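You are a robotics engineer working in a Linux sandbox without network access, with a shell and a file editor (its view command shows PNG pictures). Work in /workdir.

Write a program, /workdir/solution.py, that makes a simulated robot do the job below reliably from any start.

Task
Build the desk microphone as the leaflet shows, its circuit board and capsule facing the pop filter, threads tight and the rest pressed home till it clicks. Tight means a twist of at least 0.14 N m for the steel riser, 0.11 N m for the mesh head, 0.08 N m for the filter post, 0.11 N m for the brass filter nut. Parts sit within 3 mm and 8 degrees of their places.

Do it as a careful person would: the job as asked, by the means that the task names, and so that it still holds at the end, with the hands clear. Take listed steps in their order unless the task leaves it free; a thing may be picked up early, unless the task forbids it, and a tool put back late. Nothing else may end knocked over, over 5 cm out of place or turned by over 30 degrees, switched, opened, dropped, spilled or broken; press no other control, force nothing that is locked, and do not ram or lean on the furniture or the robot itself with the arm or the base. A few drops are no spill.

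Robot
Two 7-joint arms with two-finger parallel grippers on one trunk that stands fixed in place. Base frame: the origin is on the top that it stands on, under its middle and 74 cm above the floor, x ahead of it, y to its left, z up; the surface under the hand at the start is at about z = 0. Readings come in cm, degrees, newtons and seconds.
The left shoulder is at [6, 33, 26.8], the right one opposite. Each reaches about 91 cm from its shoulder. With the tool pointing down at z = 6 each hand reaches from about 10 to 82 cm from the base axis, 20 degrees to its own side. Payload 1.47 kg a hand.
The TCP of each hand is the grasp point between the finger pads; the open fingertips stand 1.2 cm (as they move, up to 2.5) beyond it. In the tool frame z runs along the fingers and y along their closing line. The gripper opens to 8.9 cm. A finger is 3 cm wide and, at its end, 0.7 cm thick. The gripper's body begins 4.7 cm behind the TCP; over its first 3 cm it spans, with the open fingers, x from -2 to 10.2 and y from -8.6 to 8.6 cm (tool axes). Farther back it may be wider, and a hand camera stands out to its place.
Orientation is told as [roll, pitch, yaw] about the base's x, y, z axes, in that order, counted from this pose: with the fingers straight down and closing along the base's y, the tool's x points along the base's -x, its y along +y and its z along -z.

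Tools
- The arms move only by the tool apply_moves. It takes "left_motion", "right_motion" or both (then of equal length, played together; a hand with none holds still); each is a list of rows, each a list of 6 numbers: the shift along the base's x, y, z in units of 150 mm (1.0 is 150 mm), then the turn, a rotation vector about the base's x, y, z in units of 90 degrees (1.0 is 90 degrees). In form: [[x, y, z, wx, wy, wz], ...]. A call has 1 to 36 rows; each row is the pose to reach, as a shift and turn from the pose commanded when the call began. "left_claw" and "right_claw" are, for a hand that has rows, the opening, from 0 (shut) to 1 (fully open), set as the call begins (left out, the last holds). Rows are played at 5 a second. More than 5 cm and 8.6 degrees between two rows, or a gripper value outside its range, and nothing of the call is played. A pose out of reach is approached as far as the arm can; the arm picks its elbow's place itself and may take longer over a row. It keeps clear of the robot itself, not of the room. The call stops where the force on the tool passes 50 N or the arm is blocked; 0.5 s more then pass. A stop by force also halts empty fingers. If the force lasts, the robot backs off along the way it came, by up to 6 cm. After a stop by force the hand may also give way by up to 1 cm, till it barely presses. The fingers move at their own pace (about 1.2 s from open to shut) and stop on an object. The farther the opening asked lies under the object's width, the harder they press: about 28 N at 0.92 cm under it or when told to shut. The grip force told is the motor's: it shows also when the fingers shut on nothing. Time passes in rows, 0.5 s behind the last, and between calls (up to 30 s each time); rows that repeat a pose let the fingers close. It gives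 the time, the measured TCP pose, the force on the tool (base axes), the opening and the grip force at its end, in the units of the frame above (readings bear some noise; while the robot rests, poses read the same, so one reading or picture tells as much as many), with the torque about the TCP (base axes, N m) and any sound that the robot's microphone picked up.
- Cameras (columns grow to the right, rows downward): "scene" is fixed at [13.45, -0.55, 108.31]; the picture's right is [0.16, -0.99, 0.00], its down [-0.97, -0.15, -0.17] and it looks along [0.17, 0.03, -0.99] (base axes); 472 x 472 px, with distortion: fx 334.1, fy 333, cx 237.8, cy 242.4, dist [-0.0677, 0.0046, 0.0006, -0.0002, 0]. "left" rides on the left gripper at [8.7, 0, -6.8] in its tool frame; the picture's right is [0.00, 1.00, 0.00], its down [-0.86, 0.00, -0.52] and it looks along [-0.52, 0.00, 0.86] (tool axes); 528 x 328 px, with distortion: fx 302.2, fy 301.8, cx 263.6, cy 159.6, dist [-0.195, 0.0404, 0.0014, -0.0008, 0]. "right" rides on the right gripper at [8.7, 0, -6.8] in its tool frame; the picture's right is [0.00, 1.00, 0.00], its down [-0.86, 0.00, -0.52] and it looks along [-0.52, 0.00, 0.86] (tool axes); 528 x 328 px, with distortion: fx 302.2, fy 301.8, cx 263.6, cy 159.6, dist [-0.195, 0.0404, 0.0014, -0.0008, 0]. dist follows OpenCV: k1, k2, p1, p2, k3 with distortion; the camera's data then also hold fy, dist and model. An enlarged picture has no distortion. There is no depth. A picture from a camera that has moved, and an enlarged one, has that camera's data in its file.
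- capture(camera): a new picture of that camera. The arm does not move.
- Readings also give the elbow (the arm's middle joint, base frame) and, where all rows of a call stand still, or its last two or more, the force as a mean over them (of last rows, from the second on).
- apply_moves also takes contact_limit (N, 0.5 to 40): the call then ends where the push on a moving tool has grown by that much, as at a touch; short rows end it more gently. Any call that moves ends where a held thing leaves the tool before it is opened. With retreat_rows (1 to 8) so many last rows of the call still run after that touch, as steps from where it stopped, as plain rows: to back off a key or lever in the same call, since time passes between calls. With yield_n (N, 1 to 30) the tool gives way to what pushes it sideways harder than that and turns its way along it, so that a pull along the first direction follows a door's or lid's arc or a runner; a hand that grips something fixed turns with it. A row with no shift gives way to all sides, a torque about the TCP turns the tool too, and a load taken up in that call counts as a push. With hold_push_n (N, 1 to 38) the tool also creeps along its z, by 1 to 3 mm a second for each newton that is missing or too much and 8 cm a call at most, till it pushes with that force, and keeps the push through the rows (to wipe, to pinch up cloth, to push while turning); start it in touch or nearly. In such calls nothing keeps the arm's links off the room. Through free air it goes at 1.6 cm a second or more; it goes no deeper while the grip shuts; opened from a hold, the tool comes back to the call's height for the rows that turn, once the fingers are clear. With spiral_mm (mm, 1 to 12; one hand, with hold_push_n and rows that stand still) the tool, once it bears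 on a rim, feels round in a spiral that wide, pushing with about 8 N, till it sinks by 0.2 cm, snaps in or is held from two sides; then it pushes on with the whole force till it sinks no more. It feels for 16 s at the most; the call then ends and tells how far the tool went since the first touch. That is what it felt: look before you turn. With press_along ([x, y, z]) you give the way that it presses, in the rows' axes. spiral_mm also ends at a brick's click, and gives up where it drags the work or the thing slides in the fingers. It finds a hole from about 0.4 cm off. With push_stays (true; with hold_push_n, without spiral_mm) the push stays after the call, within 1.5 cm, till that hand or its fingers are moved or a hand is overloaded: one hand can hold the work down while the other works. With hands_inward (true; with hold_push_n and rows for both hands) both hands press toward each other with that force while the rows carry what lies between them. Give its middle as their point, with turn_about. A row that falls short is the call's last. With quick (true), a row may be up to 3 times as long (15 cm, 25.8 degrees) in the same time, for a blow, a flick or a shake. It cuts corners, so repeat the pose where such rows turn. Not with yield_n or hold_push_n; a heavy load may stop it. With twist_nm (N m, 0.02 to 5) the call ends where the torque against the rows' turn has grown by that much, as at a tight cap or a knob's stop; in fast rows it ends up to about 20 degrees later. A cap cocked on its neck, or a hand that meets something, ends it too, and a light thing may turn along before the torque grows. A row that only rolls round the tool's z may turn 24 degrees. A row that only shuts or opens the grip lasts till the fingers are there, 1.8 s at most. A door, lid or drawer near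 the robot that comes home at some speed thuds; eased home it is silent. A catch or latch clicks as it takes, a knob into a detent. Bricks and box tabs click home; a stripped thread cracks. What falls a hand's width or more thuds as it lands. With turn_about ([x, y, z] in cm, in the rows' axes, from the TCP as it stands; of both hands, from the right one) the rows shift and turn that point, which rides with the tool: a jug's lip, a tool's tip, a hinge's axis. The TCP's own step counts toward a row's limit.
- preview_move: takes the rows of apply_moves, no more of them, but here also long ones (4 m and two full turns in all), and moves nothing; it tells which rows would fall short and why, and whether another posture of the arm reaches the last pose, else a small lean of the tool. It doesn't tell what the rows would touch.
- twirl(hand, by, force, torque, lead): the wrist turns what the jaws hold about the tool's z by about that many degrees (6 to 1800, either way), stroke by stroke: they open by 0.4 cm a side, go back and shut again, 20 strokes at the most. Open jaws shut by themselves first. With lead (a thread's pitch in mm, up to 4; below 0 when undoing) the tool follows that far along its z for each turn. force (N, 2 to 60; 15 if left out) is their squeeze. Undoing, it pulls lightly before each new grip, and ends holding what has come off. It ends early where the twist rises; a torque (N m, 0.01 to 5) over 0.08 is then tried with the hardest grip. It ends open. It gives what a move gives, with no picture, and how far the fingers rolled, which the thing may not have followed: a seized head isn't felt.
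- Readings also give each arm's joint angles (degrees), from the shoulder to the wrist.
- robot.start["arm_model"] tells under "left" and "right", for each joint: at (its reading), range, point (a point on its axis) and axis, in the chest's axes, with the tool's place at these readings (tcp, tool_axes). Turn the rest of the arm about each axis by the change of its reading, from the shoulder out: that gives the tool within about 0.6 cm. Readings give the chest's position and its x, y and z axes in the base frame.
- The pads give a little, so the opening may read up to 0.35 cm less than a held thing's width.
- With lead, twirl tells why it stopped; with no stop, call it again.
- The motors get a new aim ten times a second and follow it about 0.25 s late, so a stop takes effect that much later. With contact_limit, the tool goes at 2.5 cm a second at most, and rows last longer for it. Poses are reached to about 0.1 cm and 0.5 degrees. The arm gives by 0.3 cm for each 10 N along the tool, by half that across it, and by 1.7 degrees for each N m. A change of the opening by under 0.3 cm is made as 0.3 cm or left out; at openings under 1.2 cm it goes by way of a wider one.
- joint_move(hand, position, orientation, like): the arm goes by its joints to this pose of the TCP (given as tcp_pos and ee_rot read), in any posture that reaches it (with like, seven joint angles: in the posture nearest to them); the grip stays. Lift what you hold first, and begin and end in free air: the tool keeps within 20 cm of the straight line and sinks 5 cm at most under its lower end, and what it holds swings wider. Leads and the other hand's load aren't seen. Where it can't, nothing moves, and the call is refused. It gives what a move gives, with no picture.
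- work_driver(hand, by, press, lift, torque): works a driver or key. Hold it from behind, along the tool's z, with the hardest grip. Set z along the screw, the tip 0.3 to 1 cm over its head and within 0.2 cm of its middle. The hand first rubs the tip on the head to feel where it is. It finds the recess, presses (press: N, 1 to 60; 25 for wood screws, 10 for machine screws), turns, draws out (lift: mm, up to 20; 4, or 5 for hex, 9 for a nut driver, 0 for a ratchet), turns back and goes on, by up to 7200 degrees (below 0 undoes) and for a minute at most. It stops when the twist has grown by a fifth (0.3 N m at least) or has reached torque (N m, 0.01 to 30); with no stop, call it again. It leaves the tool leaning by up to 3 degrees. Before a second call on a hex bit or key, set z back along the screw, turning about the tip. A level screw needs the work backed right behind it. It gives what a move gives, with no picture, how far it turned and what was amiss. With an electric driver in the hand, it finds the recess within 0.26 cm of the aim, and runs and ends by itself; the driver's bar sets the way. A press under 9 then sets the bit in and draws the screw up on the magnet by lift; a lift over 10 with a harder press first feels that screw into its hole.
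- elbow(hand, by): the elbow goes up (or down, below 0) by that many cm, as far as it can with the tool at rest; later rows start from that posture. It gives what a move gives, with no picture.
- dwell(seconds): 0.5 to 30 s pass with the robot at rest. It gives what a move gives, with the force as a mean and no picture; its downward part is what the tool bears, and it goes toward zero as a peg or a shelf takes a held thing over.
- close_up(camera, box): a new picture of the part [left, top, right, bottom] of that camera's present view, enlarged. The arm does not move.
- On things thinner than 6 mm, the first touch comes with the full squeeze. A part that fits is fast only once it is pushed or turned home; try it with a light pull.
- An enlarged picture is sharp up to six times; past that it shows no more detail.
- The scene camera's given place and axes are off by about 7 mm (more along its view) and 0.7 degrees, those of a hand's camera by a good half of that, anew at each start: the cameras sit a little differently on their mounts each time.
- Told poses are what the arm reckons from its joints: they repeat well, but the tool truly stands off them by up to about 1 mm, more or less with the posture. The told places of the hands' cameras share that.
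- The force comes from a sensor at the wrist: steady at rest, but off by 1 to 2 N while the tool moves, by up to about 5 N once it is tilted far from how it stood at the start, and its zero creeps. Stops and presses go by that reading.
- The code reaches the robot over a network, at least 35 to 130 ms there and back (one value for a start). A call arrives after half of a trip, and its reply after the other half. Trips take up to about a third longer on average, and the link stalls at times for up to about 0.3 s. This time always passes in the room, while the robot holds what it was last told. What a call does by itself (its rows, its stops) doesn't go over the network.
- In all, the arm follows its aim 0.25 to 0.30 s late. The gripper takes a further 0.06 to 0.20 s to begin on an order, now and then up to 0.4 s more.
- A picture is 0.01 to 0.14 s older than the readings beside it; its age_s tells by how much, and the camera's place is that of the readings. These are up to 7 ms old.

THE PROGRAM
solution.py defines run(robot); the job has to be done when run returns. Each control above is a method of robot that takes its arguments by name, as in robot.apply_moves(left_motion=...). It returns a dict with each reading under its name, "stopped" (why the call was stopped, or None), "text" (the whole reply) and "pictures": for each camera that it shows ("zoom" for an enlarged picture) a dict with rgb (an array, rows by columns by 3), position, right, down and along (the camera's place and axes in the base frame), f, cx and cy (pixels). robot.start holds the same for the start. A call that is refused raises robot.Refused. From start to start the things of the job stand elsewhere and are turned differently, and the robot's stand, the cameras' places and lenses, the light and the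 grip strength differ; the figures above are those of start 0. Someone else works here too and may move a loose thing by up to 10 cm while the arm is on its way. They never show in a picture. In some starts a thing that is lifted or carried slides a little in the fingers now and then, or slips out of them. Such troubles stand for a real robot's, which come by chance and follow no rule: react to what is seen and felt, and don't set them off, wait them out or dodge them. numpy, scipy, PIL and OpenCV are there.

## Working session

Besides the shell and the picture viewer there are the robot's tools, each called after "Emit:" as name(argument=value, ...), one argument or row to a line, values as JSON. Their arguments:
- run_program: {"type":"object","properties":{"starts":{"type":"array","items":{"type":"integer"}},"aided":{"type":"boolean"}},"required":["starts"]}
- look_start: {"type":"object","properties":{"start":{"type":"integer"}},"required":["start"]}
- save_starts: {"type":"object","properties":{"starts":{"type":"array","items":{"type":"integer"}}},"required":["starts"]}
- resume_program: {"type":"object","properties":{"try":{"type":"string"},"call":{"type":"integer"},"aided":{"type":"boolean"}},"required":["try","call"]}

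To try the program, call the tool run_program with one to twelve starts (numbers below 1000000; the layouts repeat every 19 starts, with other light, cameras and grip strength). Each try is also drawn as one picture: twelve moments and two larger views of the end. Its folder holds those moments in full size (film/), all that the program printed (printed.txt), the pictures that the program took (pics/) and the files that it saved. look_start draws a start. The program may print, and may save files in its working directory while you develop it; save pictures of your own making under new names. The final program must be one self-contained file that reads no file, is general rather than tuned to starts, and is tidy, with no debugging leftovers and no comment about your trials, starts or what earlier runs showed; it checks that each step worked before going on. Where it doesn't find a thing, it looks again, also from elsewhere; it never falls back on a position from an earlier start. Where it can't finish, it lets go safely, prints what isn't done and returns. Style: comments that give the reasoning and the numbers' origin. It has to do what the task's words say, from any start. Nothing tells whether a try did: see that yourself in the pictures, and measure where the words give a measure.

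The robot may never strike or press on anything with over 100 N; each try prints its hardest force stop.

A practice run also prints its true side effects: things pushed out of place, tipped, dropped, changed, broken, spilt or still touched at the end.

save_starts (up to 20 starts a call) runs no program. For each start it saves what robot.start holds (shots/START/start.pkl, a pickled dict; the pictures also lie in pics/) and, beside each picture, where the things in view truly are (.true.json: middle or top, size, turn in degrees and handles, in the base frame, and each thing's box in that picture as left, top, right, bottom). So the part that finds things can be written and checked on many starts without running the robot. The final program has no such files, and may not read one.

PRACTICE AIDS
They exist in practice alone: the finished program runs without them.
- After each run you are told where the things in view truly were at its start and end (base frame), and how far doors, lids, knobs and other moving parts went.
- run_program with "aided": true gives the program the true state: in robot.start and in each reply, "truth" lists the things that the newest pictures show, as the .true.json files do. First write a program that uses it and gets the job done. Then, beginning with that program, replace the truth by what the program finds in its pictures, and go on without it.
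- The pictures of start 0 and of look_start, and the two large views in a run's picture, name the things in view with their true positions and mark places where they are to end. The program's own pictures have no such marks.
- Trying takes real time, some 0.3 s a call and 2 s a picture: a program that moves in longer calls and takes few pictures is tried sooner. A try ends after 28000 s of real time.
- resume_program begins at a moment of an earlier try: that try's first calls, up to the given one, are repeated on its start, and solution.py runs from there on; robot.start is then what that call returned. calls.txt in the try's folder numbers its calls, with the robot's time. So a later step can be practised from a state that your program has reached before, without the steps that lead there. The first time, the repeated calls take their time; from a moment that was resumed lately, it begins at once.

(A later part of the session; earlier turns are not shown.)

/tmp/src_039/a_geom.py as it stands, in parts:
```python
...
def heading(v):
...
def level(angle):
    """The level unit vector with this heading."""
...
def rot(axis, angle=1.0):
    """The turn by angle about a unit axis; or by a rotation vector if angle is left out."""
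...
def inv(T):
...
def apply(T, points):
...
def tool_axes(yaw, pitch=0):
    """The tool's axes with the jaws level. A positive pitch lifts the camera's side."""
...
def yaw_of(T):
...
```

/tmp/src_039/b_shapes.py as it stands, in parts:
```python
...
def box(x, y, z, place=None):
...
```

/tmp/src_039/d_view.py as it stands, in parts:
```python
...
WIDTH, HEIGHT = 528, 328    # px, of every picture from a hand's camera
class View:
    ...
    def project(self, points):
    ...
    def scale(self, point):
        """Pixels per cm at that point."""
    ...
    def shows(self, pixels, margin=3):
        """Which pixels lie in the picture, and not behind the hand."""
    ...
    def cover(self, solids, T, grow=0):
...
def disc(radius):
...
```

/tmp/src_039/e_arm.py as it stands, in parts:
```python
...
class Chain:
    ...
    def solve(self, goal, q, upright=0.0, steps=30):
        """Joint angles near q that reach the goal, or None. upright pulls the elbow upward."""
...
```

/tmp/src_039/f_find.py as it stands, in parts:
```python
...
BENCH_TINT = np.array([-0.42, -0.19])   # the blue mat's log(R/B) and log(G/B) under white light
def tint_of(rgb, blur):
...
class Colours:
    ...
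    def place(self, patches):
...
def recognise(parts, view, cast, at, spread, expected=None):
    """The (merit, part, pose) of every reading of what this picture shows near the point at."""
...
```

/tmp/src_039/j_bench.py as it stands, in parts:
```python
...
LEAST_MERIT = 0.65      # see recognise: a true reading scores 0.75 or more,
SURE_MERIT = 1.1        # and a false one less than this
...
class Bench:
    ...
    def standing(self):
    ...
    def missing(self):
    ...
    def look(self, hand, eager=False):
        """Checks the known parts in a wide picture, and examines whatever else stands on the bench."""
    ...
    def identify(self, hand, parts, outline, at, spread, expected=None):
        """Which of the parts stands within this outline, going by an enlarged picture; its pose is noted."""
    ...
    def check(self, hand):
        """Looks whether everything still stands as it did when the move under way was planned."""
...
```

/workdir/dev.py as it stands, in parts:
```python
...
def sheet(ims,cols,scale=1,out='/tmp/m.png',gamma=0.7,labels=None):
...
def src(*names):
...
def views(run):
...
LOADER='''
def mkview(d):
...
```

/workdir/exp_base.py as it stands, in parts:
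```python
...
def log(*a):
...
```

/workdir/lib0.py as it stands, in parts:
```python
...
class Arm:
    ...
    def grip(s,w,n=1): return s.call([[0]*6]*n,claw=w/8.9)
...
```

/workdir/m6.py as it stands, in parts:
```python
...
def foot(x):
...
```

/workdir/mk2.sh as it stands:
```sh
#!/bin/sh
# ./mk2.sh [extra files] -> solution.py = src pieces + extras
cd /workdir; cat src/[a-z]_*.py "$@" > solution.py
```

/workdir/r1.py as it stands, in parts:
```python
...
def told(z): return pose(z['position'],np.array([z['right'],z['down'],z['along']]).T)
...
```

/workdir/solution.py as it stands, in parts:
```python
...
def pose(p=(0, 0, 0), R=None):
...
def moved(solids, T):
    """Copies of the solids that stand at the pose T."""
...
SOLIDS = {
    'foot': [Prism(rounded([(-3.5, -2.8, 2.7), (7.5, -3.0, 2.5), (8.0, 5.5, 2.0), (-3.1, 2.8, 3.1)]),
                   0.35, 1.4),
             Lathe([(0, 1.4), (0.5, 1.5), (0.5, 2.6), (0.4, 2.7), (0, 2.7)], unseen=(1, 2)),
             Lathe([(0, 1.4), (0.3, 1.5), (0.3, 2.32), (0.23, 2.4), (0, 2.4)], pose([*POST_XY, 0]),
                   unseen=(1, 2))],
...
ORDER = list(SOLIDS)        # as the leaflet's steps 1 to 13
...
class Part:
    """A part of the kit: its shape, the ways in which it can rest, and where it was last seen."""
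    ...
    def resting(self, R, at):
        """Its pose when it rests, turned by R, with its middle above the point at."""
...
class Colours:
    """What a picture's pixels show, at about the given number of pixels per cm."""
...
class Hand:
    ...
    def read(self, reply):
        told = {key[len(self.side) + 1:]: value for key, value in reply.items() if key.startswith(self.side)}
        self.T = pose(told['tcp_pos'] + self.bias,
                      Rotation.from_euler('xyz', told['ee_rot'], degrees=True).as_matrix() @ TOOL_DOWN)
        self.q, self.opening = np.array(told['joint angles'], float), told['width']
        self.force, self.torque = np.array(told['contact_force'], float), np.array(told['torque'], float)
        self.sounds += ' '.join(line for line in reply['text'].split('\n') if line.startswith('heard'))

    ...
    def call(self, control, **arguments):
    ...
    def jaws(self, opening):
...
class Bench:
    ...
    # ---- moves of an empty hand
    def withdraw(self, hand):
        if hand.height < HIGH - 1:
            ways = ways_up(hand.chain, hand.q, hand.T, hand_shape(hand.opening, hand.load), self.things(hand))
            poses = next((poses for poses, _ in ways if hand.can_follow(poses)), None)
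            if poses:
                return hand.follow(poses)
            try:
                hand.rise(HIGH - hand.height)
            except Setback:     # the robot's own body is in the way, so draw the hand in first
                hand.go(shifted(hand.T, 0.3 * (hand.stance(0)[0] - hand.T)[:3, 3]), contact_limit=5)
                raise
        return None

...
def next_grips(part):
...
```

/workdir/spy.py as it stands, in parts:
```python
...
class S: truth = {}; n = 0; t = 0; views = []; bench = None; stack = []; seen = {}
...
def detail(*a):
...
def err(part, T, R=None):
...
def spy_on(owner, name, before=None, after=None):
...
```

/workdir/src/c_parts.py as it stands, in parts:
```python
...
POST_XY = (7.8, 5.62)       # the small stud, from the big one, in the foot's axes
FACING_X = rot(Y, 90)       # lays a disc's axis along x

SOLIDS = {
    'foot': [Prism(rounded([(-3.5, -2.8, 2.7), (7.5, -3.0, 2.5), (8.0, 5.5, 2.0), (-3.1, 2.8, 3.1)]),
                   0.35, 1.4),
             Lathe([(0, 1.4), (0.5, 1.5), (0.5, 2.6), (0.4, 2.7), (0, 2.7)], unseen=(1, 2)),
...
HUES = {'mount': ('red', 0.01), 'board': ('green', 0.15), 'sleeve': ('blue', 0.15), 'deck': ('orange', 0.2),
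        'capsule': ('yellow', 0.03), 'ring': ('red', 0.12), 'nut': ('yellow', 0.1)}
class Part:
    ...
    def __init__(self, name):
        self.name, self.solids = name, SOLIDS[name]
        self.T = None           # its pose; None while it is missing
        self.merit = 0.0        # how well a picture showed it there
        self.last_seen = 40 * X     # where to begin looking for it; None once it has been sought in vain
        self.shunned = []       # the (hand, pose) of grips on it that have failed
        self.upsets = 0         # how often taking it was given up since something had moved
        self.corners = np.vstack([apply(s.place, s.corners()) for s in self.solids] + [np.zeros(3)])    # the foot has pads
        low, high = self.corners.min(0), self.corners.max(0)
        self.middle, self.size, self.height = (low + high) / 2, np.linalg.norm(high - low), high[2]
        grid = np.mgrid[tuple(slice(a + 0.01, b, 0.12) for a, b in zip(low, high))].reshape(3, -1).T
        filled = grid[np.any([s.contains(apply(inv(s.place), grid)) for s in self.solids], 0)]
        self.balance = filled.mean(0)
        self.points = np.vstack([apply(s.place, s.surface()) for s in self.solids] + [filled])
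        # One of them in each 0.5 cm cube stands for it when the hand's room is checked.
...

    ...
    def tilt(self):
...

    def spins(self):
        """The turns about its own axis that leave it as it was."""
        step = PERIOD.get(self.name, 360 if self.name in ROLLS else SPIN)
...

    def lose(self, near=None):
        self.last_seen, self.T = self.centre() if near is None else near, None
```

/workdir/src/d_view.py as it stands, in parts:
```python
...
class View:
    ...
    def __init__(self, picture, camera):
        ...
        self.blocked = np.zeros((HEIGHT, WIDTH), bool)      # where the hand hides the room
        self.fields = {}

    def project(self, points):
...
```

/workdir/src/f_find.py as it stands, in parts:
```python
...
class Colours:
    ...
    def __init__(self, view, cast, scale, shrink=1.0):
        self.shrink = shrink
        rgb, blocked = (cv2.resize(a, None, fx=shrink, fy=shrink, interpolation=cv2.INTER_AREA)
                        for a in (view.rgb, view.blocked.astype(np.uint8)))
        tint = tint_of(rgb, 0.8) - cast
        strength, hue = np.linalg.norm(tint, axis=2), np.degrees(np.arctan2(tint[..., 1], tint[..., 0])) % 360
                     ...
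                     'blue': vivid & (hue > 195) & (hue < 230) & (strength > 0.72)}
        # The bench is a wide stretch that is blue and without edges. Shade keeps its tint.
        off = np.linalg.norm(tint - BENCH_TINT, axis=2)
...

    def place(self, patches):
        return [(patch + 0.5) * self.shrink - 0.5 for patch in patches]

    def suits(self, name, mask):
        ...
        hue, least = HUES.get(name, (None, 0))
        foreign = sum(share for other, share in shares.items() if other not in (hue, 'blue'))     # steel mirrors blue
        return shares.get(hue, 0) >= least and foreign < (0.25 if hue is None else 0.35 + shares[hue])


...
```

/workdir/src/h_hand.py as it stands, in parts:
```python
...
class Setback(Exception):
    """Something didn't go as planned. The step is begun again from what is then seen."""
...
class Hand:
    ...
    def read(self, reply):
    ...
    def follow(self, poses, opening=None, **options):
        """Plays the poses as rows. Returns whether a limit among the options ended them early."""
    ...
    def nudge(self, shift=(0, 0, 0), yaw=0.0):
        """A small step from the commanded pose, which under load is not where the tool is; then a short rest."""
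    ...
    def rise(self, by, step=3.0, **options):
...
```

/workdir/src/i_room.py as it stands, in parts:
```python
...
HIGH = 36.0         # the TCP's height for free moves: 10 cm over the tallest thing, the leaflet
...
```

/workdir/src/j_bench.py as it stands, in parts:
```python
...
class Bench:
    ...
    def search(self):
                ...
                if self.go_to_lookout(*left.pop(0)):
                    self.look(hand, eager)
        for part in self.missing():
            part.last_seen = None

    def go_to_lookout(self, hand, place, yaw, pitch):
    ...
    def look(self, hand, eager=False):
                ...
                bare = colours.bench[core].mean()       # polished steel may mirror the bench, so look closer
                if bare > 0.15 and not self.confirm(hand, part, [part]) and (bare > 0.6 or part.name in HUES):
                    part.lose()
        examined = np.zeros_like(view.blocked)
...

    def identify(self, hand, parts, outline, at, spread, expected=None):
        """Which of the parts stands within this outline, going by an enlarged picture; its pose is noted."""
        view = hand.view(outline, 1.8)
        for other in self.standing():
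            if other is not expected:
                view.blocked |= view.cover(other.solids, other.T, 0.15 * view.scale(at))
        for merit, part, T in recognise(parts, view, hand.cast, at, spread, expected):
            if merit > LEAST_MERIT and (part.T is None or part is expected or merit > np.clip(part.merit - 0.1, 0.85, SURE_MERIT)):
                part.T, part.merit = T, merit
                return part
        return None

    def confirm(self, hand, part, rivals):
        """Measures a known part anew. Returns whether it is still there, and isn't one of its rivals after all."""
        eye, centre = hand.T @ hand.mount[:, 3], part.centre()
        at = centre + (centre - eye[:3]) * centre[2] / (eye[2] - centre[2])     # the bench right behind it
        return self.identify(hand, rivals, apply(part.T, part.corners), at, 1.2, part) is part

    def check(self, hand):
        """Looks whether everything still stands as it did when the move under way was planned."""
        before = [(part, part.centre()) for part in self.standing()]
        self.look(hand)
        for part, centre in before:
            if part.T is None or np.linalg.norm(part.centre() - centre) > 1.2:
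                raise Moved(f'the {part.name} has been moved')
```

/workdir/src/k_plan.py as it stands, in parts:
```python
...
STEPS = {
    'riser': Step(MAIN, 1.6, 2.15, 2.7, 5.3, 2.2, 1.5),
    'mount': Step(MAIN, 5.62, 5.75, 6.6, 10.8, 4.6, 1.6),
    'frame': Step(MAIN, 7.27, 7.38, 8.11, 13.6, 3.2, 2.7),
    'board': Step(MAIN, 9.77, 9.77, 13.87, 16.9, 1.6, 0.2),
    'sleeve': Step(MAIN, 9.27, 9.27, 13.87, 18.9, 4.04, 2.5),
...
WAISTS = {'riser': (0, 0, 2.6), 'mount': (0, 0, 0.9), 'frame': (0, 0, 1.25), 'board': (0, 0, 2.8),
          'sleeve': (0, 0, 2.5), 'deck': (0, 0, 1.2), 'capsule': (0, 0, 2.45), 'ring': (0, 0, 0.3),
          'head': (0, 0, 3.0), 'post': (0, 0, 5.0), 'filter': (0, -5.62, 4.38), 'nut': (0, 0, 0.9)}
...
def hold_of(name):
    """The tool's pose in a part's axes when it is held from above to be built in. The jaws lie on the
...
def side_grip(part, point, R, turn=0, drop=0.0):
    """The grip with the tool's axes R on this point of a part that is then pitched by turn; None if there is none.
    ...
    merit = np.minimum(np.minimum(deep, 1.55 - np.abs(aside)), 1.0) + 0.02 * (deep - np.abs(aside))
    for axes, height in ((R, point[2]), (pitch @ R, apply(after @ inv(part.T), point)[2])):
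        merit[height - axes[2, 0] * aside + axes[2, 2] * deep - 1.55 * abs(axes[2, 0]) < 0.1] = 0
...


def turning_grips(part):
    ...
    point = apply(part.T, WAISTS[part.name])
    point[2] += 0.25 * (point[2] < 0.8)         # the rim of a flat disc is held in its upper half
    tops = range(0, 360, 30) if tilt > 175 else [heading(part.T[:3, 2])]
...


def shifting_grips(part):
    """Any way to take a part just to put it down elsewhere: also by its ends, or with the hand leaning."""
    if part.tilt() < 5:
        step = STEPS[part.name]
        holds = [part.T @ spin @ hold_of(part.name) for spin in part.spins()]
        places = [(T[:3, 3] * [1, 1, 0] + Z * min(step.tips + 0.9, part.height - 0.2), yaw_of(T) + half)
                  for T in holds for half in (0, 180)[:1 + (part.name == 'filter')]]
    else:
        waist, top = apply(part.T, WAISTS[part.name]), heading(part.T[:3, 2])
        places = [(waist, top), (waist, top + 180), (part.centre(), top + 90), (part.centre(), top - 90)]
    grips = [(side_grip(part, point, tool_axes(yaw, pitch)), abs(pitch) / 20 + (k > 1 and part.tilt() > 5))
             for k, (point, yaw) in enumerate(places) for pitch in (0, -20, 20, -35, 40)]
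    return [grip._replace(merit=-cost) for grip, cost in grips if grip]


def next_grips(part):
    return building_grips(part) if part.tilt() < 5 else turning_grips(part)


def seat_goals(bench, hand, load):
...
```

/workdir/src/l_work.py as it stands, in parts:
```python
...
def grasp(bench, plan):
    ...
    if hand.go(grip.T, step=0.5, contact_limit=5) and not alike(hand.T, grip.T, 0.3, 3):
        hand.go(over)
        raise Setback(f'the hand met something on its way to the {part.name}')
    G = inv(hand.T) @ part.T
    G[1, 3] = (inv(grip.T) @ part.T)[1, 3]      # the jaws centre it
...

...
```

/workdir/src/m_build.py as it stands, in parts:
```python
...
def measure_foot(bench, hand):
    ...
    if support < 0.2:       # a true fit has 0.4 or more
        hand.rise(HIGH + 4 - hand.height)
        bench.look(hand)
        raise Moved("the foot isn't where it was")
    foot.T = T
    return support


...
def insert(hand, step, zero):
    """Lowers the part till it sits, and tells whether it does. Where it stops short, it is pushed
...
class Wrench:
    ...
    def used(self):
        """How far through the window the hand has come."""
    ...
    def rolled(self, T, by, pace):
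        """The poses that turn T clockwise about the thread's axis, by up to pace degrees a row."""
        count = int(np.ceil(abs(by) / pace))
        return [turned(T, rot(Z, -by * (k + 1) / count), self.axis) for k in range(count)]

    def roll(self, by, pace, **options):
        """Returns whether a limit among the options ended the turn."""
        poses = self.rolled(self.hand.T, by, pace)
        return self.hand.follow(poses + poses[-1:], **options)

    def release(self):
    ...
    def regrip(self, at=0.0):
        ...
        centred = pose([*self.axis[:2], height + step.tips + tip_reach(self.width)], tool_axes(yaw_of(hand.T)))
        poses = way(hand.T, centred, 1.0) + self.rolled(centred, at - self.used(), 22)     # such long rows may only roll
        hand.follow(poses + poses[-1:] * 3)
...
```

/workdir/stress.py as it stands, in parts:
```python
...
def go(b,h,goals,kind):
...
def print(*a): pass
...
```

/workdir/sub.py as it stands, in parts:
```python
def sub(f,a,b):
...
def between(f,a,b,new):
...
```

```bash
cd /workdir && cat > /tmp/t.py <<'E'
import glob,re,numpy as np
for run in sorted(glob.glob('runs/03[3-9]_start*')+glob.glob('runs/044_start*')):
    try: L=open(run+'/detail.txt').read().split('\n'); G=open(run+'/log.txt').read()
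    except: continue
    t0=None; foot=None
    for i,l in enumerate(L):
        m=re.match(r'\[(\d+) (\d+)s\] (\S+) (\w) (\w) (\d+) (\{.*?\}) \[(.*?)\]',l)
        if not m: continue
        p=np.array(m[8].split(),float)
        if m[3]=='take': t0=int(m[2]); p0=p
        if 'left the tool' in l and m[3]!='withdraw':
            nxt=[x for x in L[i:i+6] if '## Setback' in x]
            ins=[re.match(r'.*?\} \[(.*?)\]',x)[1] for x in L if re.match(r'\[\d+ \d+s\] insert',x)]
            f=np.array(ins[0].split(),float) if ins else None
            print(run[5:],m[3],'dt',int(m[2])-t0,'moved %.0f'%np.linalg.norm((p-p0)[:2]),'z %.0f'%p[2],'to foot', f is not None and '%.0f'%np.linalg.norm((p-f)[:2]), nxt and nxt[0].split('Setback: the ')[-1][:22])
E
python3 /tmp/t.py | awk '{print}' | column -t | cut -c1-120
```

```text
bash: column: command not found
```

```bash
cd /workdir && python3 /tmp/t.py | cut -c1-120
```

```text
033_start0 carry dt 2 moved 3 z 7 to foot 28 capsule slipped out of
033_start2 carry dt 7 moved 41 z 30 to foot 23 riser slipped out of t
033_start4 carry dt 1 moved 0 z 7 to foot 26 deck slipped out of th
033_start8 carry dt 3 moved 4 z 7 to foot 16 ring slipped out of th
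034_start12 carry dt 3 moved 21 z 15 to foot 20 nut slipped out of the
034_start15 carry dt 3 moved 10 z 23 to foot 0 nut slipped out of the
035_start14 carry dt 2 moved 0 z 16 to foot 20 post has shifted in th
035_start16 regrip dt 348 moved 9 z 19 to foot 0 nut has fallen off its
035_start2 carry dt 1 moved 0 z 12 to foot 11 nut slipped out of the
035_start2 carry dt 8 moved 11 z 11 to foot 18 head slipped out of th
035_start3 regrip dt 371 moved 23 z 19 to foot 0 nut has fallen off its
035_start3 regrip dt 373 moved 23 z 19 to foot 0 nut has fallen off its
037_start12 carry dt 2 moved 1 z 7 to foot False capsule slipped out of
037_start13 carry dt 5 moved 32 z 23 to foot 4 ring slipped out of th
037_start14 carry dt 6 moved 23 z 11 to foot 23 riser slipped out of t
037_start14 carry dt 4 moved 3 z 9 to foot 25 sleeve slipped out of 
037_start14 carry dt 6 moved 6 z 11 to foot 26 riser slipped out of t
037_start15 carry dt 6 moved 22 z 24 to foot 2 ring slipped out of th
037_start17 carry dt 6 moved 22 z 16 to foot 21 head slipped out of th
037_start17 carry dt 3 moved 14 z 19 to foot 16 post slipped out of th
037_start4 carry dt 3 moved 13 z 15 to foot 24 sleeve slipped out of 
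039_start0 carry dt 2 moved 14 z 10 to foot 5 riser slipped out of t
039_start0 carry dt 4 moved 1 z 11 to foot 25 riser slipped out of t
039_start0 carry dt 2 moved 8 z 7 to foot 18 deck slipped out of th
039_start0 carry dt 2 moved 0 z 11 to foot 18 head slipped out of th
039_start0 carry dt 2 moved 0 z 16 to foot 12 head slipped out of th
039_start0 carry dt 2 moved 0 z 11 to foot 20 head slipped out of th
039_start0 carry dt 1 moved 0 z 11 to foot 12 head slipped out of th
039_start1 carry dt 3 moved 0 z 27 to foot 31 riser slipped out of t
039_start1 carry dt 4 moved 16 z 8 to foot 20 capsule slipped out of
039_start12 carry dt 2 moved 4 z 18 to foot 18 post has shifted in th
039_start12 carry dt 6 moved 4 z 30 to foot 18 post slipped out of th
039_start14 carry dt 2 moved 1 z 7 to foot 25 deck slipped out of th
039_start15 carry dt 7 moved 18 z 29 to foot 24 head slipped out of th
044_start23 carry dt 3 moved 18 z 13 to foot 18 frame slipped out of t
044_start23 carry dt 1 moved 0 z 23 to foot 23 post slipped out of th
044_start26 carry dt 2 moved 0 z 13 to foot 40 capsule slipped out of
044_start27 carry dt 6 moved 4 z 13 to foot 13 ring slipped out of th
044_start27 carry dt 2 moved 0 z 16 to foot 21 post has shifted in th
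044_start29 carry dt 5 moved 26 z 12 to foot 13 sleeve slipped out of 
044_start31 carry dt 1 moved 0 z 9 to foot 21 head slipped out of th
044_start31 carry dt 1 moved 0 z 16 to foot 22 post has shifted in th
044_start35 carry dt 2 moved 1 z 17 to foot 23 post has shifted in th
044_start36 carry dt 5 moved 12 z 10 to foot 29 filter slipped out of 
```

```bash
cd /workdir && cat > /tmp/t.py <<'E'
from dev import *
exec(src(*'abcdefghijk')); exec(LOADER)
ims=[];lab=[]
for run,ns in (('044_start23',(630,641,666)),):
    for d in views(run):
        if d['n'] in ns: ims.append(mkview(d).rgb); lab.append(d['n'])
for run in ('044_start21','044_start30','044_start36'):
    V=views(run)
    d=[d for d in V if d['tag'].endswith('measure_foot') and d['part']=='post'][0]; ims.append(mkview(d).rgb); lab.append(run)
sheet(ims,3,0.9,labels=lab)
E
OMP_NUM_THREADS=1 timeout 500 python3 -c "import sys; sys.path.insert(0,'.'); exec(open('/tmp/t.py').read())"
```

```text
(no output)
```

View /tmp/m.png

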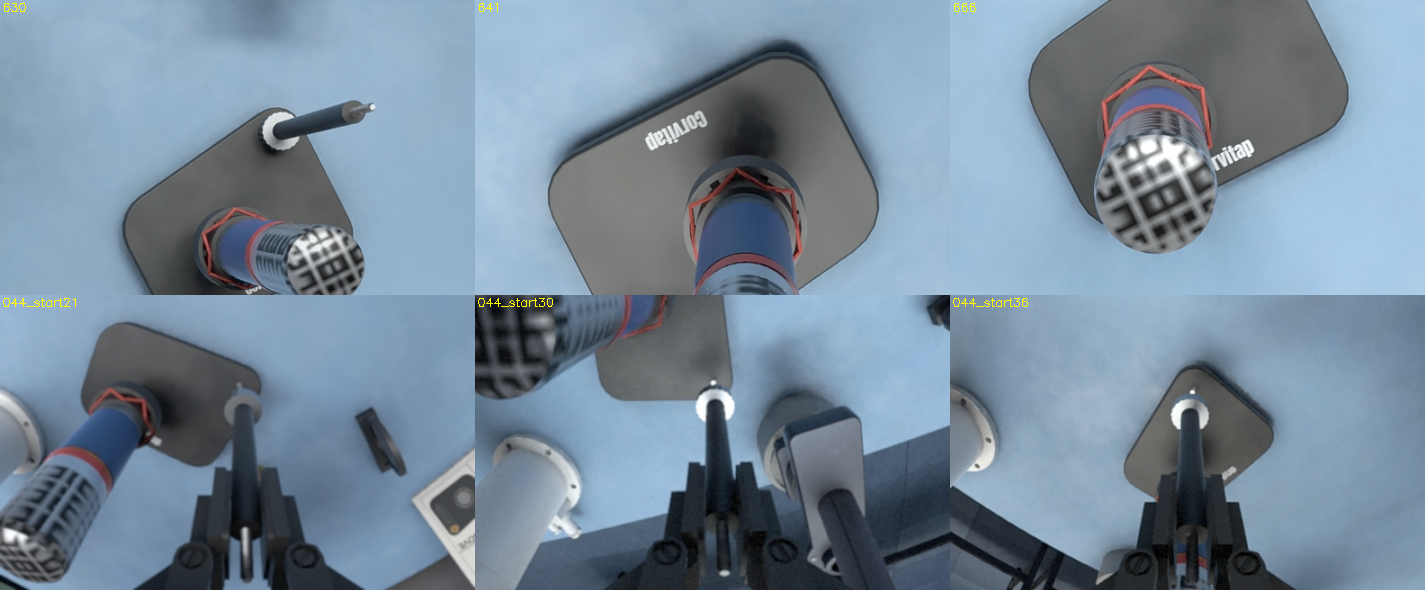

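```bash
cd /workdir && cat sub.py && cp -r src /tmp/src_044 && python3 - <<'E'
import sys; sys.path.insert(0,'.')
from sub import *
# --- thread strokes
sub('m','''        count = int(np.ceil(abs(by) / pace))
        return''','''        centred = np.linalg.norm((T[:3, 3] - self.axis)[:2]) < 0.2      # only a row that merely rolls may be long
        count = int(np.ceil(abs(by) / (pace if centred else min(pace, 8))))
        return''')
sub('m','''        poses = self.rolled(self.hand.T, by, pace)
        return self.hand.follow(poses + poses[-1:], **options)
''','''        hand, poses = self.hand, self.rolled(self.hand.T, by, pace)
        stopped = hand.follow(poses + poses[-1:], **options)
        strain = (hand.T - poses[-1])[:3, 3] * [1, 1, 0]
        if not stopped and np.linalg.norm(strain) > 0.2:        # the thread has held the hand back: its axis lies elsewhere
            hand.nudge(strain)
            if abs(by) > 50:
                self.axis[:2] += np.linalg.solve((np.eye(3) - rot(Z, -by))[:2, :2], strain[:2])
        return stopped
''')
sub('m',"self.rolled(centred, at - self.used(), 22)     # such long rows may only roll","self.rolled(centred, at - self.used(), 22)")
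# --- colours
sub('f',"if other not in (hue, 'blue'))     # steel mirrors blue","if other != hue)")
E
cat > /tmp/t.py <<'E'
from dev import *
exec(src(*'abcdefghijk')); exec(LOADER)
import glob
ims=[]
for run in sorted(glob.glob('runs/044_start*')):
    V=views(run[5:])
    best=None
    for d in V[:40]:
        T=d['poses'].get('foot')
        if T is None or d['seats'] or d['cast'] is None or d['load']: continue
        v=mkview(d); g=np.mgrid[-6:8:0.05,-7:11:0.05]; pts=apply(T,np.stack([g[1],-g[0]+2,g[0]*0+1.4],-1).reshape(-1,3)); px=v.project(pts)
        s=v.shows(px).mean()*min(v.scale(T[:3,3]),12)
        if best is None or s>best[0]: best=s,cv2.remap(v.rgb,px.reshape(g.shape[1],g.shape[2],2).astype(np.float32),None,cv2.INTER_LINEAR)
    ims.append(best[1])
sheet(ims,4,0.8)
E
OMP_NUM_THREADS=1 timeout 500 python3 -c "import sys; sys.path.insert(0,'.'); exec(open('/tmp/t.py').read())"
```

```text
def sub(f,a,b):
    import glob
    f=glob.glob(f'/workdir/src/{f}_*.py')[0] if len(f)==1 else f
    s=open(f).read(); assert s.count(a)==1,(f,a[:60],s.count(a)); open(f,'w').write(s.replace(a,b))
def between(f,a,b,new):
    import glob
    f=glob.glob(f'/workdir/src/{f}_*.py')[0] if len(f)==1 else f
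    s=open(f).read(); assert s.count(a)==1,(f,a,s.count(a)); i=s.index(a); j=s.index(b,i+1) if b else len(s); open(f,'w').write(s[:i]+new+s[j:])
```

View /tmp/m.png

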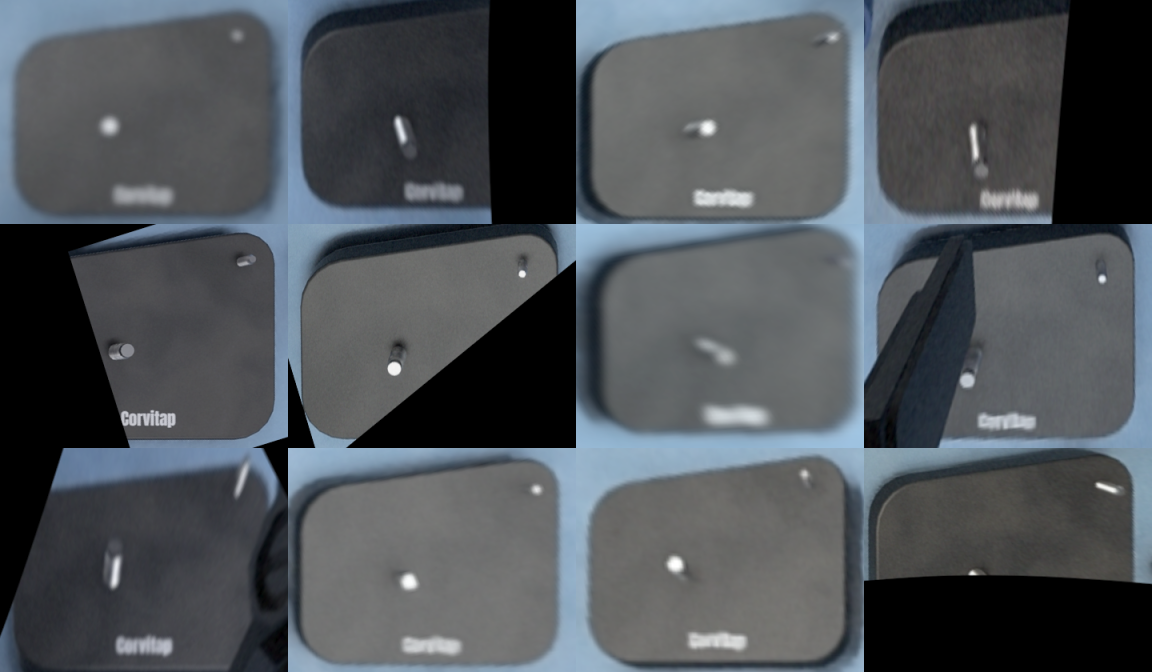

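```bash
cd /workdir && python3 - <<'E'
import sys; sys.path.insert(0,'.')
from sub import *
sub('c',"FACING_X = rot(Y, 90)       # lays a disc's axis along x\n","""PLATE = 1.4                 # the height of the foot's plate
LETTERING = box((-0.1, 4.2), (-4.95, -3.5), (1.3, PLATE))       # the white name on it
FACING_X = rot(Y, 90)       # lays a disc's axis along x
""")
sub('c',"                   0.35, 1.4),","                   0.35, PLATE),")
sub('c',"""        self.shunned = []  ""","""        self.vacated = []       # where it has been expected in vain
        self.shunned = []  """)
sub('c',"""    def spins(self):""","""    def floor(self):
        \"\"\"The height of what it rests on: the bench, or the foot's plate.\"\"\"
        return PLATE * (apply(self.T, self.corners)[:, 2].min() > PLATE / 2)

    def spins(self):""")
sub('c',"""        self.last_seen, self.T = self.centre() if near is None else near, None
""","""        if near is None:
            near = self.centre()
            self.vacated.append(near)
        self.last_seen, self.T = near, None
""")
sub('d',"""        self.fields = {}
""","""        self.plate = np.zeros((HEIGHT, WIDTH), bool)        # where the foot's plate serves as the background
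        self.fields = {}
""")
between('f',"        rgb, blocked = (cv2.resize","        tint = tint_of(rgb, 0.8)","""        rgb, blocked, plate = (cv2.resize(a.astype(np.uint8), None, fx=shrink, fy=shrink, interpolation=cv2.INTER_AREA)
                               for a in (view.rgb, view.blocked, view.plate & ~view.blocked))
""")
between('f',"        # The bench is a wide stretch","    def place(self","""        # The bench is a wide stretch that is blue and without edges; so is the plate, but grey. Shade keeps their tints.
        plate = plate > 0
        if plate.any():
            tint[plate] += BENCH_TINT - np.median(tint[plate], 0)
        off = np.linalg.norm(tint - BENCH_TINT, axis=2)
        light = np.log(cv2.GaussianBlur(rgb.astype(np.float32).mean(2), (0, 0), 1.0) + 10)
        smooth = np.hypot(cv2.Sobel(light, -1, 1, 0), cv2.Sobel(light, -1, 0, 1)) / 8 < 0.04
        plain = ((off < 0.24) & smooth & (blocked == 0)).astype(np.uint8)
        _, labels, stats, _ = cv2.connectedComponentsWithStats(plain, connectivity=4)
        wide = stats[:, cv2.CC_STAT_AREA] > 14 * scale ** 2      # more than fits inside the ring
        wide[0] = False
        self.bench = wide[labels] | ((cv2.dilate(wide[labels].astype(np.uint8), disc(1)) > 0) & (off < 0.24))
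        for ground in (plate, ~plate):
            if (self.bench & ground).any():
                light[ground] -= np.median(light[self.bench & ground])
        self.pale = (light > -0.1) & ~(self.bench | self.hues['yellow'] | self.hues['orange'])      # paper: 0.35
        # Evidence of a thing, from -1 to 1. Sharp shadows and mirrored blue say next to nothing.
        sure = np.maximum((off - 0.12) / 0.15, (light - 0.2) / 0.15)
        shade = np.clip((-light - 0.15) / 0.5, 0, 0.7)
        self.evidence = np.where(self.bench, shade - 1, np.clip(sure, 0.25, 1)).astype(np.float32) * (blocked == 0)

""")
between('j',"    def identify(self","    def check(self","""    def identify(self, hand, parts, outline, at, spread, expected=None):
        \"\"\"Which of the parts stands within this outline, going by an enlarged picture; its pose is noted.
        The point at lies on what it rests on.\"\"\"
        view, on_plate = hand.view(outline, 1.8), at[2] > PLATE / 2 and self.foot.T is not None
        for other in self.standing():
            if other is not expected:
                solids = [LETTERING] + other.solids[1:] if on_plate and other is self.foot else other.solids
                view.blocked |= view.cover(solids, other.T, 0.15 * view.scale(at))
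        if on_plate:
            view.plate = view.cover(self.foot.solids[:1], self.foot.T)
        readings = recognise(parts, view, hand.cast, at, spread, expected)
        for merit, part, T in sorted(readings, key=lambda reading: -reading[0] - 0.15 * (reading[1].T is None)):
            # It takes a better reading to move a known part, or to put one back to where it wasn't found before.
            least = LEAST_MERIT + 0.1 * sum(np.linalg.norm(part.centre(T) - place) < 4 for place in part.vacated)
            if part.T is not None:
                least = LEAST_MERIT if part is expected else np.clip(part.merit - 0.1, 0.85, SURE_MERIT)
            if merit > least and (not on_plate or view.plate[view.cover(part.solids, T)].any()):
                part.T, part.merit = T, merit
                return part
        return None

    def look_on_plate(self, hand):
        \"\"\"A part that has got away may have come to rest on the foot.\"\"\"
        corners = apply(self.foot.T, self.foot.corners)
        if hand.lens.shows(hand.lens.project(apply(inv(hand.T @ hand.mount), corners))).mean() > 0.5:
            self.identify(hand, self.missing(), corners, self.foot.centre() * [1, 1, 0] + PLATE * Z, 9.0)

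    def confirm(self, hand, part, rivals):
        \"\"\"Measures a known part anew. Returns whether it is still there, and isn't one of its rivals after all.\"\"\"
        eye, centre = hand.T @ hand.mount[:, 3], part.centre()
        at = centre + (centre - eye[:3]) * (centre[2] - part.floor()) / (eye[2] - centre[2])    # the ground right behind it
        return self.identify(hand, rivals, apply(part.T, part.corners), at, 1.2, part) is part

""")
sub('j',"""                    self.look(hand, eager)
""","""                    self.look(hand, eager)
                    if self.foot.T is not None and self.missing():
                        self.look_on_plate(hand)
""")
sub('j',"""                if bare > 0.15 and not self.confirm(hand, part, [part]) and (bare > 0.6 or part.name in HUES):
""","""                steel = part.name not in HUES and part is not self.foot
                if bare > (0.06 if part is self.foot else 0.15) and not self.confirm(hand, part, [part]) \\
                        and (bare > 0.6 or not steel):
""")
sub('m',"""        hand.rise(HIGH + 4 - hand.height)
        bench.look(hand)
        raise""","""        hand.rise(HIGH + 4 - hand.height)
        before = foot.T
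        foot.lose()
        bench.look(hand)
        foot.T = before if foot.T is None else foot.T       # enough to keep clear of it till the hand is empty
        raise""")
sub('l',"""        hand.go(over)
        raise Setback(f'the jaws missed""","""        hand.go(over)
        part.lose()
        raise Setback(f'the jaws missed""")
# grips relative to the floor, and off-centre grips
sub('k',"""    for axes, height in ((R, point[2]), (pitch @ R, apply(after @ inv(part.T), point)[2])):""",
"""    floor = 1.2 * part.floor()      # the plate's height is less sure than the bench's
    for axes, height in ((R, point[2] - floor), (pitch @ R, apply(after @ inv(part.T), point)[2])):""")
sub('k',"    point[2] += 0.25 * (point[2] < 0.8)         # the rim","    point[2] += 0.25 * (point[2] < part.floor() + 0.8)      # the rim")
between('k',"def shifting_grips","def next_grips",'''def shifting_grips(part):
    """Any way to take a part just to put it down elsewhere: also by its ends, with the hand leaning, or with the
    edges of the pads."""
    if part.tilt() < 5:
        height = part.floor() + min(STEPS[part.name].tips + 0.9, part.height - 0.1)
        holds = [part.T @ spin @ hold_of(part.name) for spin in part.spins()]
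        places = [(T[:3, 3] * [1, 1, 0] + Z * height, yaw_of(T) + half)
                  for T in holds[::1 + (len(holds) > 2)] for half in (0, 180)[:1 + (part.name == 'filter')]]
    else:
        waist, top = apply(part.T, WAISTS[part.name]), heading(part.T[:3, 2])
        waist[2] += 0.25 * (waist[2] < part.floor() + 0.8)
        places = [(waist, top), (waist, top + 180), (part.centre(), top + 90), (part.centre(), top - 90)]
    grips = [(side_grip(part, point + aside * level(yaw), tool_axes(yaw, pitch)),
              abs(pitch) / 20 + 2 * abs(aside) + (k > 1 and part.tilt() > 5))
             for k, (point, yaw) in enumerate(places) for pitch in (0, -20, 20, -35, 40) for aside in (0, -1, 1)]
    return [grip._replace(merit=-cost) for grip, cost in grips if grip]


''')
E
sed -n 75,112p src/a_geom.py; cat stress.py
```

```text
    """The pose T after the turn R about a point."""
    return pose(about + R @ (T[:3, 3] - about), R @ T[:3, :3])


def tool_axes(yaw, pitch=0):
    """The tool's axes with the jaws level. A positive pitch lifts the camera's side."""
    return rot(Z, yaw) @ rot(Y, pitch) @ TOOL_DOWN


def yaw_of(T):
    return heading(T[:3, 1]) - 90


def way(A, B, step=3.0, swing=7.5, long_way=False):
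    """Poses on the straight line from A to B, at most step and swing apart. The turn about the
    vertical is kept apart from the rest, so that level jaws stay level; it may go the long way round."""
    yaw = wrap(yaw_of(B) - yaw_of(A))
    yaw -= 360 * np.sign(yaw) * long_way
    rest, shift = rotvec((rot(Z, yaw) @ A[:3, :3]).T @ B[:3, :3]), B[:3, 3] - A[:3, 3]
    count = int(np.ceil(max(np.linalg.norm(shift) / step, (abs(yaw) + np.linalg.norm(rest)) / swing) - 1e-3))
    return [pose(A[:3, 3] + shift * s, rot(Z, yaw * s) @ A[:3, :3] @ rot(rest * s))
            for s in np.arange(1, count + 1) / max(count, 1)]


def apart(A, B):
    """The shift and the turn between two poses."""
    return np.linalg.norm(A[:3, 3] - B[:3, 3]), np.linalg.norm(rotvec(A[:3, :3] @ B[:3, :3].T))


def alike(A, B, shift, turn):
    return all(np.less(apart(A, B), (shift, turn)))


def align(a, b):
    """The smallest turn that takes direction a to direction b."""
    return rot(unit(np.cross(a, b)), angle_between(a, b))


# offline stress test of the planner: real beliefs after the survey, random moves and drops
from dev import *
import sys,time,types,os,glob
exec(src(*'abcdefghijklmn'))
def belief(s):
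    fn=f'/tmp/belief{s}.pkl'
    if not os.path.exists(fn):
        run=sorted(glob.glob(f'runs/*_start{s}/clutter.npy'))[-1].split('/')[1]
        d=next(d for d in views(run) if 'take' in d['tag'])
        pickle.dump((d['poses'],np.load(f'runs/{run}/clutter.npy')),open(fn,'wb'))
    poses,f=pickle.load(open(fn,'rb'))
    b=Bench(types.SimpleNamespace(start=pickle.load(open(f'shots/{s}/start.pkl','rb'))))
    for P in [b.foot]+b.loose: P.T=poses[P.name]
    C=b.clutter; C.filled=f; C.balls=balls(C.cells[f&~binary_erosion(f,border_value=1)],0.8*CELL)
    b.search=lambda: None
    return b
def free(b,part,T):
    pts=apply(T,part.cloud); th=b.things(b.hands[0],[part]); th=th[th[:,2]-th[:,3]<pts[:,2].max()+1]
    c=part.centre(T)
    return c[0]>3 and c[0]<68 and abs(c[1])<62 and (cdist(pts[::5],th[:,:3])-th[:,3]).min()>0.1 and cdist(pts[::5,:2],apply(b.foot.T,b.foot.cloud)[::5,:2]).min()>0.3
class G: pass
def take(b,plan):
    p=plan.part; h=plan.hand
    if p.name==G.moved:
        G.moved=None
        for _ in range(30):
            T=turned(p.T,rot(Z,G.rng.uniform(-40,40)),p.centre()); T=shifted(T,G.rng.uniform(5,10)*level(G.rng.uniform(0,360)))
            if free(b,p,T): p.T=T; G.out.append('(moved)'); raise Moved('x')
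    G.plan=plan; h.load=Load(p,inv(plan.grip.T)@p.T,plan.grip.width,plan.grip.R)
def go(b,h,goals,kind):
    plan=G.plan; load=h.load; p=load.part
    q=traced(h.chain,plan.q,plan.descent+plan.approach,np.array([[0,0,99,0.]]))
    if q is None: G.out.append('NOTRACE'); q=h.postures(plan.grip.T)[0]
    w=next(carry_ways(b,h,q,plan.grip.T,load,goals(b,h,load)),None); h.load=None
    G.out.append(f'{p.name[:3]}:{kind}{h.side[0]}')
    if w is None: G.out.append('NOCARRY'); p.shunned.append((h,plan.grip.T)); raise NoWay('nocarry')
    if G.rng.random()<G.slips:
        at=w[0][G.rng.integers(len(w[0]))][:3,3]*[1,1,0]
        for _ in range(30):
            T=p.resting(rot(Z,G.rng.uniform(0,360))@p.rests[G.rng.integers(len(p.rests))],at+G.rng.normal(size=3)*[6,6,0])
            if free(b,p,T): p.T=T; p.shunned=[]; G.out.append('(drop %.0f)'%p.tilt()); raise Setback('slip')
    return p,w[1][-1]@load.G
def put_down(b,h):
    p,T=go(b,h,bench_goals,'T' if G.plan.grips is next_grips and G.plan.part.tilt()>5 else 'S')
    T=p.righted(T); R=min(p.rests,key=lambda R:abs(angle_between(R[:,2],Z)-angle_between(T[:3,2],Z))+0.1*angle_between(R[2],T[2,:3]))
    if abs(R[2,2]-T[2,2])>0.03: G.out.append('(tips %.0f)'%angle_between(T[:3,2],Z)); T=p.resting(rot(Z,heading(T[:3,2])-heading(R[:,2]))@R,p.centre(T)*[1,1,0])
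    p.T=T; p.shunned=[]
def build_in(b,h):
    p,T=go(b,h,seat_goals,'B'); b.built_in(p)
_print=print
def print(*a): pass
def trial(s,seed,slips=0.12):
    b=belief(s); G.rng=np.random.default_rng([s,seed]); G.out=[]; G.moved=G.rng.choice(ORDER[1:]) if seed else None; G.slips=slips*bool(seed); t0=time.time(); res='ok'
    try:
        for part in shut_in(b): any(attempt(b, part, lambda: set_aside(b, part)) for _ in range(6))
        for part in list(b.loose): work_on(b,part)
    except GiveUp as e:
        res='FAIL '+str(e)+' at %s tilt %.0f'%(part.centre().round(0),part.tilt())
        pickle.dump(({p.name:p.T for p in [b.foot]+b.loose},[p.name for p in b.seats]),open(f'/tmp/fail_{s}_{seed}.pkl','wb'))
    _print(s,seed,res,'|',' '.join(G.out),f'{time.time()-t0:.0f}s',flush=True)
def failed(s,seed):
    b=belief(s); poses,seats=pickle.load(open(f'/tmp/fail_{s}_{seed}.pkl','rb'))
    for P in list(b.loose):
        if P.name in seats: b.built_in(P)
        else: P.T=poses[P.name]
    return b
if __name__=='__main__':
    for seed in map(int,sys.argv[1:]):
        for s in range(19): trial(s,seed)
```

```bash
cd /workdir && python3 - <<'E'
import sys; sys.path.insert(0,'.')
from sub import *
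sub('h',"        self.q, self.opening = np.array(told['joint angles'], float), told['width']\n","        self.q, self.opening = np.array(told['joint angles'], float), told['width']\n        self.gripping = told['gripper_force'] > 5 and self.opening > 0.3\n")
sub('j',"""    def withdraw(self, hand):
""","""    def withdraw(self, hand):
        if hand.gripping and not hand.load:     # a step has broken off with the jaws on something that stays
            hand.jaws(hand.opening + 1.2)
""")
E
cat > drop.py <<'E'

# ---------------- fault injection (development only) ----------------
class D: rng = None; count = {}
_follow = Hand.follow
def follow(self, poses, opening=None, **options):
    if S.stack[-1:] == ['carry'] and self.load and len(poses) > 8:
        if D.rng is None: D.rng = np.random.default_rng(int(abs(S.bench.foot.T[0, 3]) * 1e6) % 100000)
        load = self.load; name = load.part.name
        if D.count.get(name, 0) < 2 and D.rng.random() < 0.4:
            k = int(D.rng.integers(4, min(38, len(poses) - 2)))
            local = np.array([apply(inv(S.bench.foot.T) @ T @ load.G, load.part.middle) for T in poses[:-3]])
            over = np.flatnonzero((abs(local[:, 0] - 1.9) < 9) & (abs(local[:, 1] - 1) < 7.5))
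            if len(over) and D.rng.random() < 0.5: k = max(3, int(D.rng.choice(over[:8])) - 1)
            D.count[name] = D.count.get(name, 0) + 1
            _follow(self, poses[:k])
            self.load = None
            log('DROP', name, 'row', k, 'of', len(poses), 'foot frame', local[min(k, len(local) - 1)].round(1))
            self.jaws(load.width + 1.5)
            self.call('dwell', seconds=2.0)
            self.rise(4); self.jaws(0)
            load.part.lose(self.T[:3, 3])
            D.last = name
            raise Setback(f'the {name} slipped out of the fingers')
    return _follow(self, poses, opening, **options)
Hand.follow = follow
def _landed(r, pre, b):
    name = getattr(D, 'last', None); D.last = None
    t, f = S.seen.get(name), S.seen.get('foot')
    if t and f:
        R = rot(Z, f['yaw']); p = next(p for p in b.loose if p.name == name)
        log('LANDED', name, t['centre'], 'tilt', t.get('tilt'), 'foot frame', ((np.array(t['centre']) - np.multiply(f['centre'], [1, 1, 0])) @ R + [1.9, 1, 0]).round(1), 'belief', p.T is not None and err(p, p.T))
spy_on(Bench, 'search', None, _landed)
spy_on(Bench, 'look_on_plate')
E
./mk2.sh spy.py drop.py && python3 -c "import ast;ast.parse(open('solution.py').read())" && cat > /tmp/t.py <<'E'
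from dev import *
exec(src(*'abcdefghijk')); exec(LOADER)
import time
for n in ('ring','capsule','deck','post','head'):
    p=Part(n)
    for R in p.rests[:2]:
        p.T=p.resting(R,np.array([30,0,PLATE])); t=time.time(); g=shifting_grips(p); print(n,round(p.tilt()),len(g),len(next_grips(p)),'%.1fs'%(time.time()-t), p.floor())
# false readings on an empty plate
P=[Part(n) for n in ORDER[1:]]
for run,ns in (('044_start23',(641,)),):
  for d in views(run):
    if d['n'] in ns:
        v=mkview(d); f=Part('foot'); t=d['truth']['foot']; f.T=pose(np.multiply(t['centre'],[1,1,0])-rot(Z,t['yaw'])@[1.9,1,0],rot(Z,t['yaw']))
        for n,s in d['seats'].items(): f.solids=f.solids+moved(SOLIDS[n],s)
        at=f.centre()*[1,1,0]+PLATE*Z
        v.blocked|=v.cover([LETTERING]+f.solids[1:],f.T,0.15*v.scale(at)); v.plate=v.cover(f.solids[:1],f.T)
        for p in P:
            t0=time.time(); r=recognise([p],v,d['cast'],at,9.0); print(p.name,[round(x[0],2) for x in r[:2]],'%.1fs'%(time.time()-t0))
        c=Colours(v,d['cast'],7,7/v.scale(at)); sheet([v.rgb,cv2.resize(((c.evidence+1)*127).astype(np.uint8),(528,328))],2,gamma=1)
E
OMP_NUM_THREADS=1 timeout 500 python3 -c "import sys; sys.path.insert(0,'.'); exec(open('/tmp/t.py').read())"
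```

```text
ring 0 54 36 0.1s 1.4
ring 90 60 4 0.0s 1.4
capsule 0 30 2 0.0s 1.4
capsule 99 60 2 0.0s 1.4
deck 0 270 36 0.2s 1.4
deck 107 60 1 0.0s 1.4
post 0 270 36 0.2s 1.4
post 94 30 3 0.0s 1.4
head 0 270 36 0.2s 1.4
head 180 60 12 0.1s 1.4
riser [] 0.0s
mount [] 0.0s
frame [] 0.2s
board [] 0.0s
sleeve [] 0.0s
deck [] 0.0s
capsule [] 0.0s
ring [] 0.0s
head [] 0.0s
post [np.float32(0.43)] 0.1s
filter [] 0.1s
nut [] 0.0s
```

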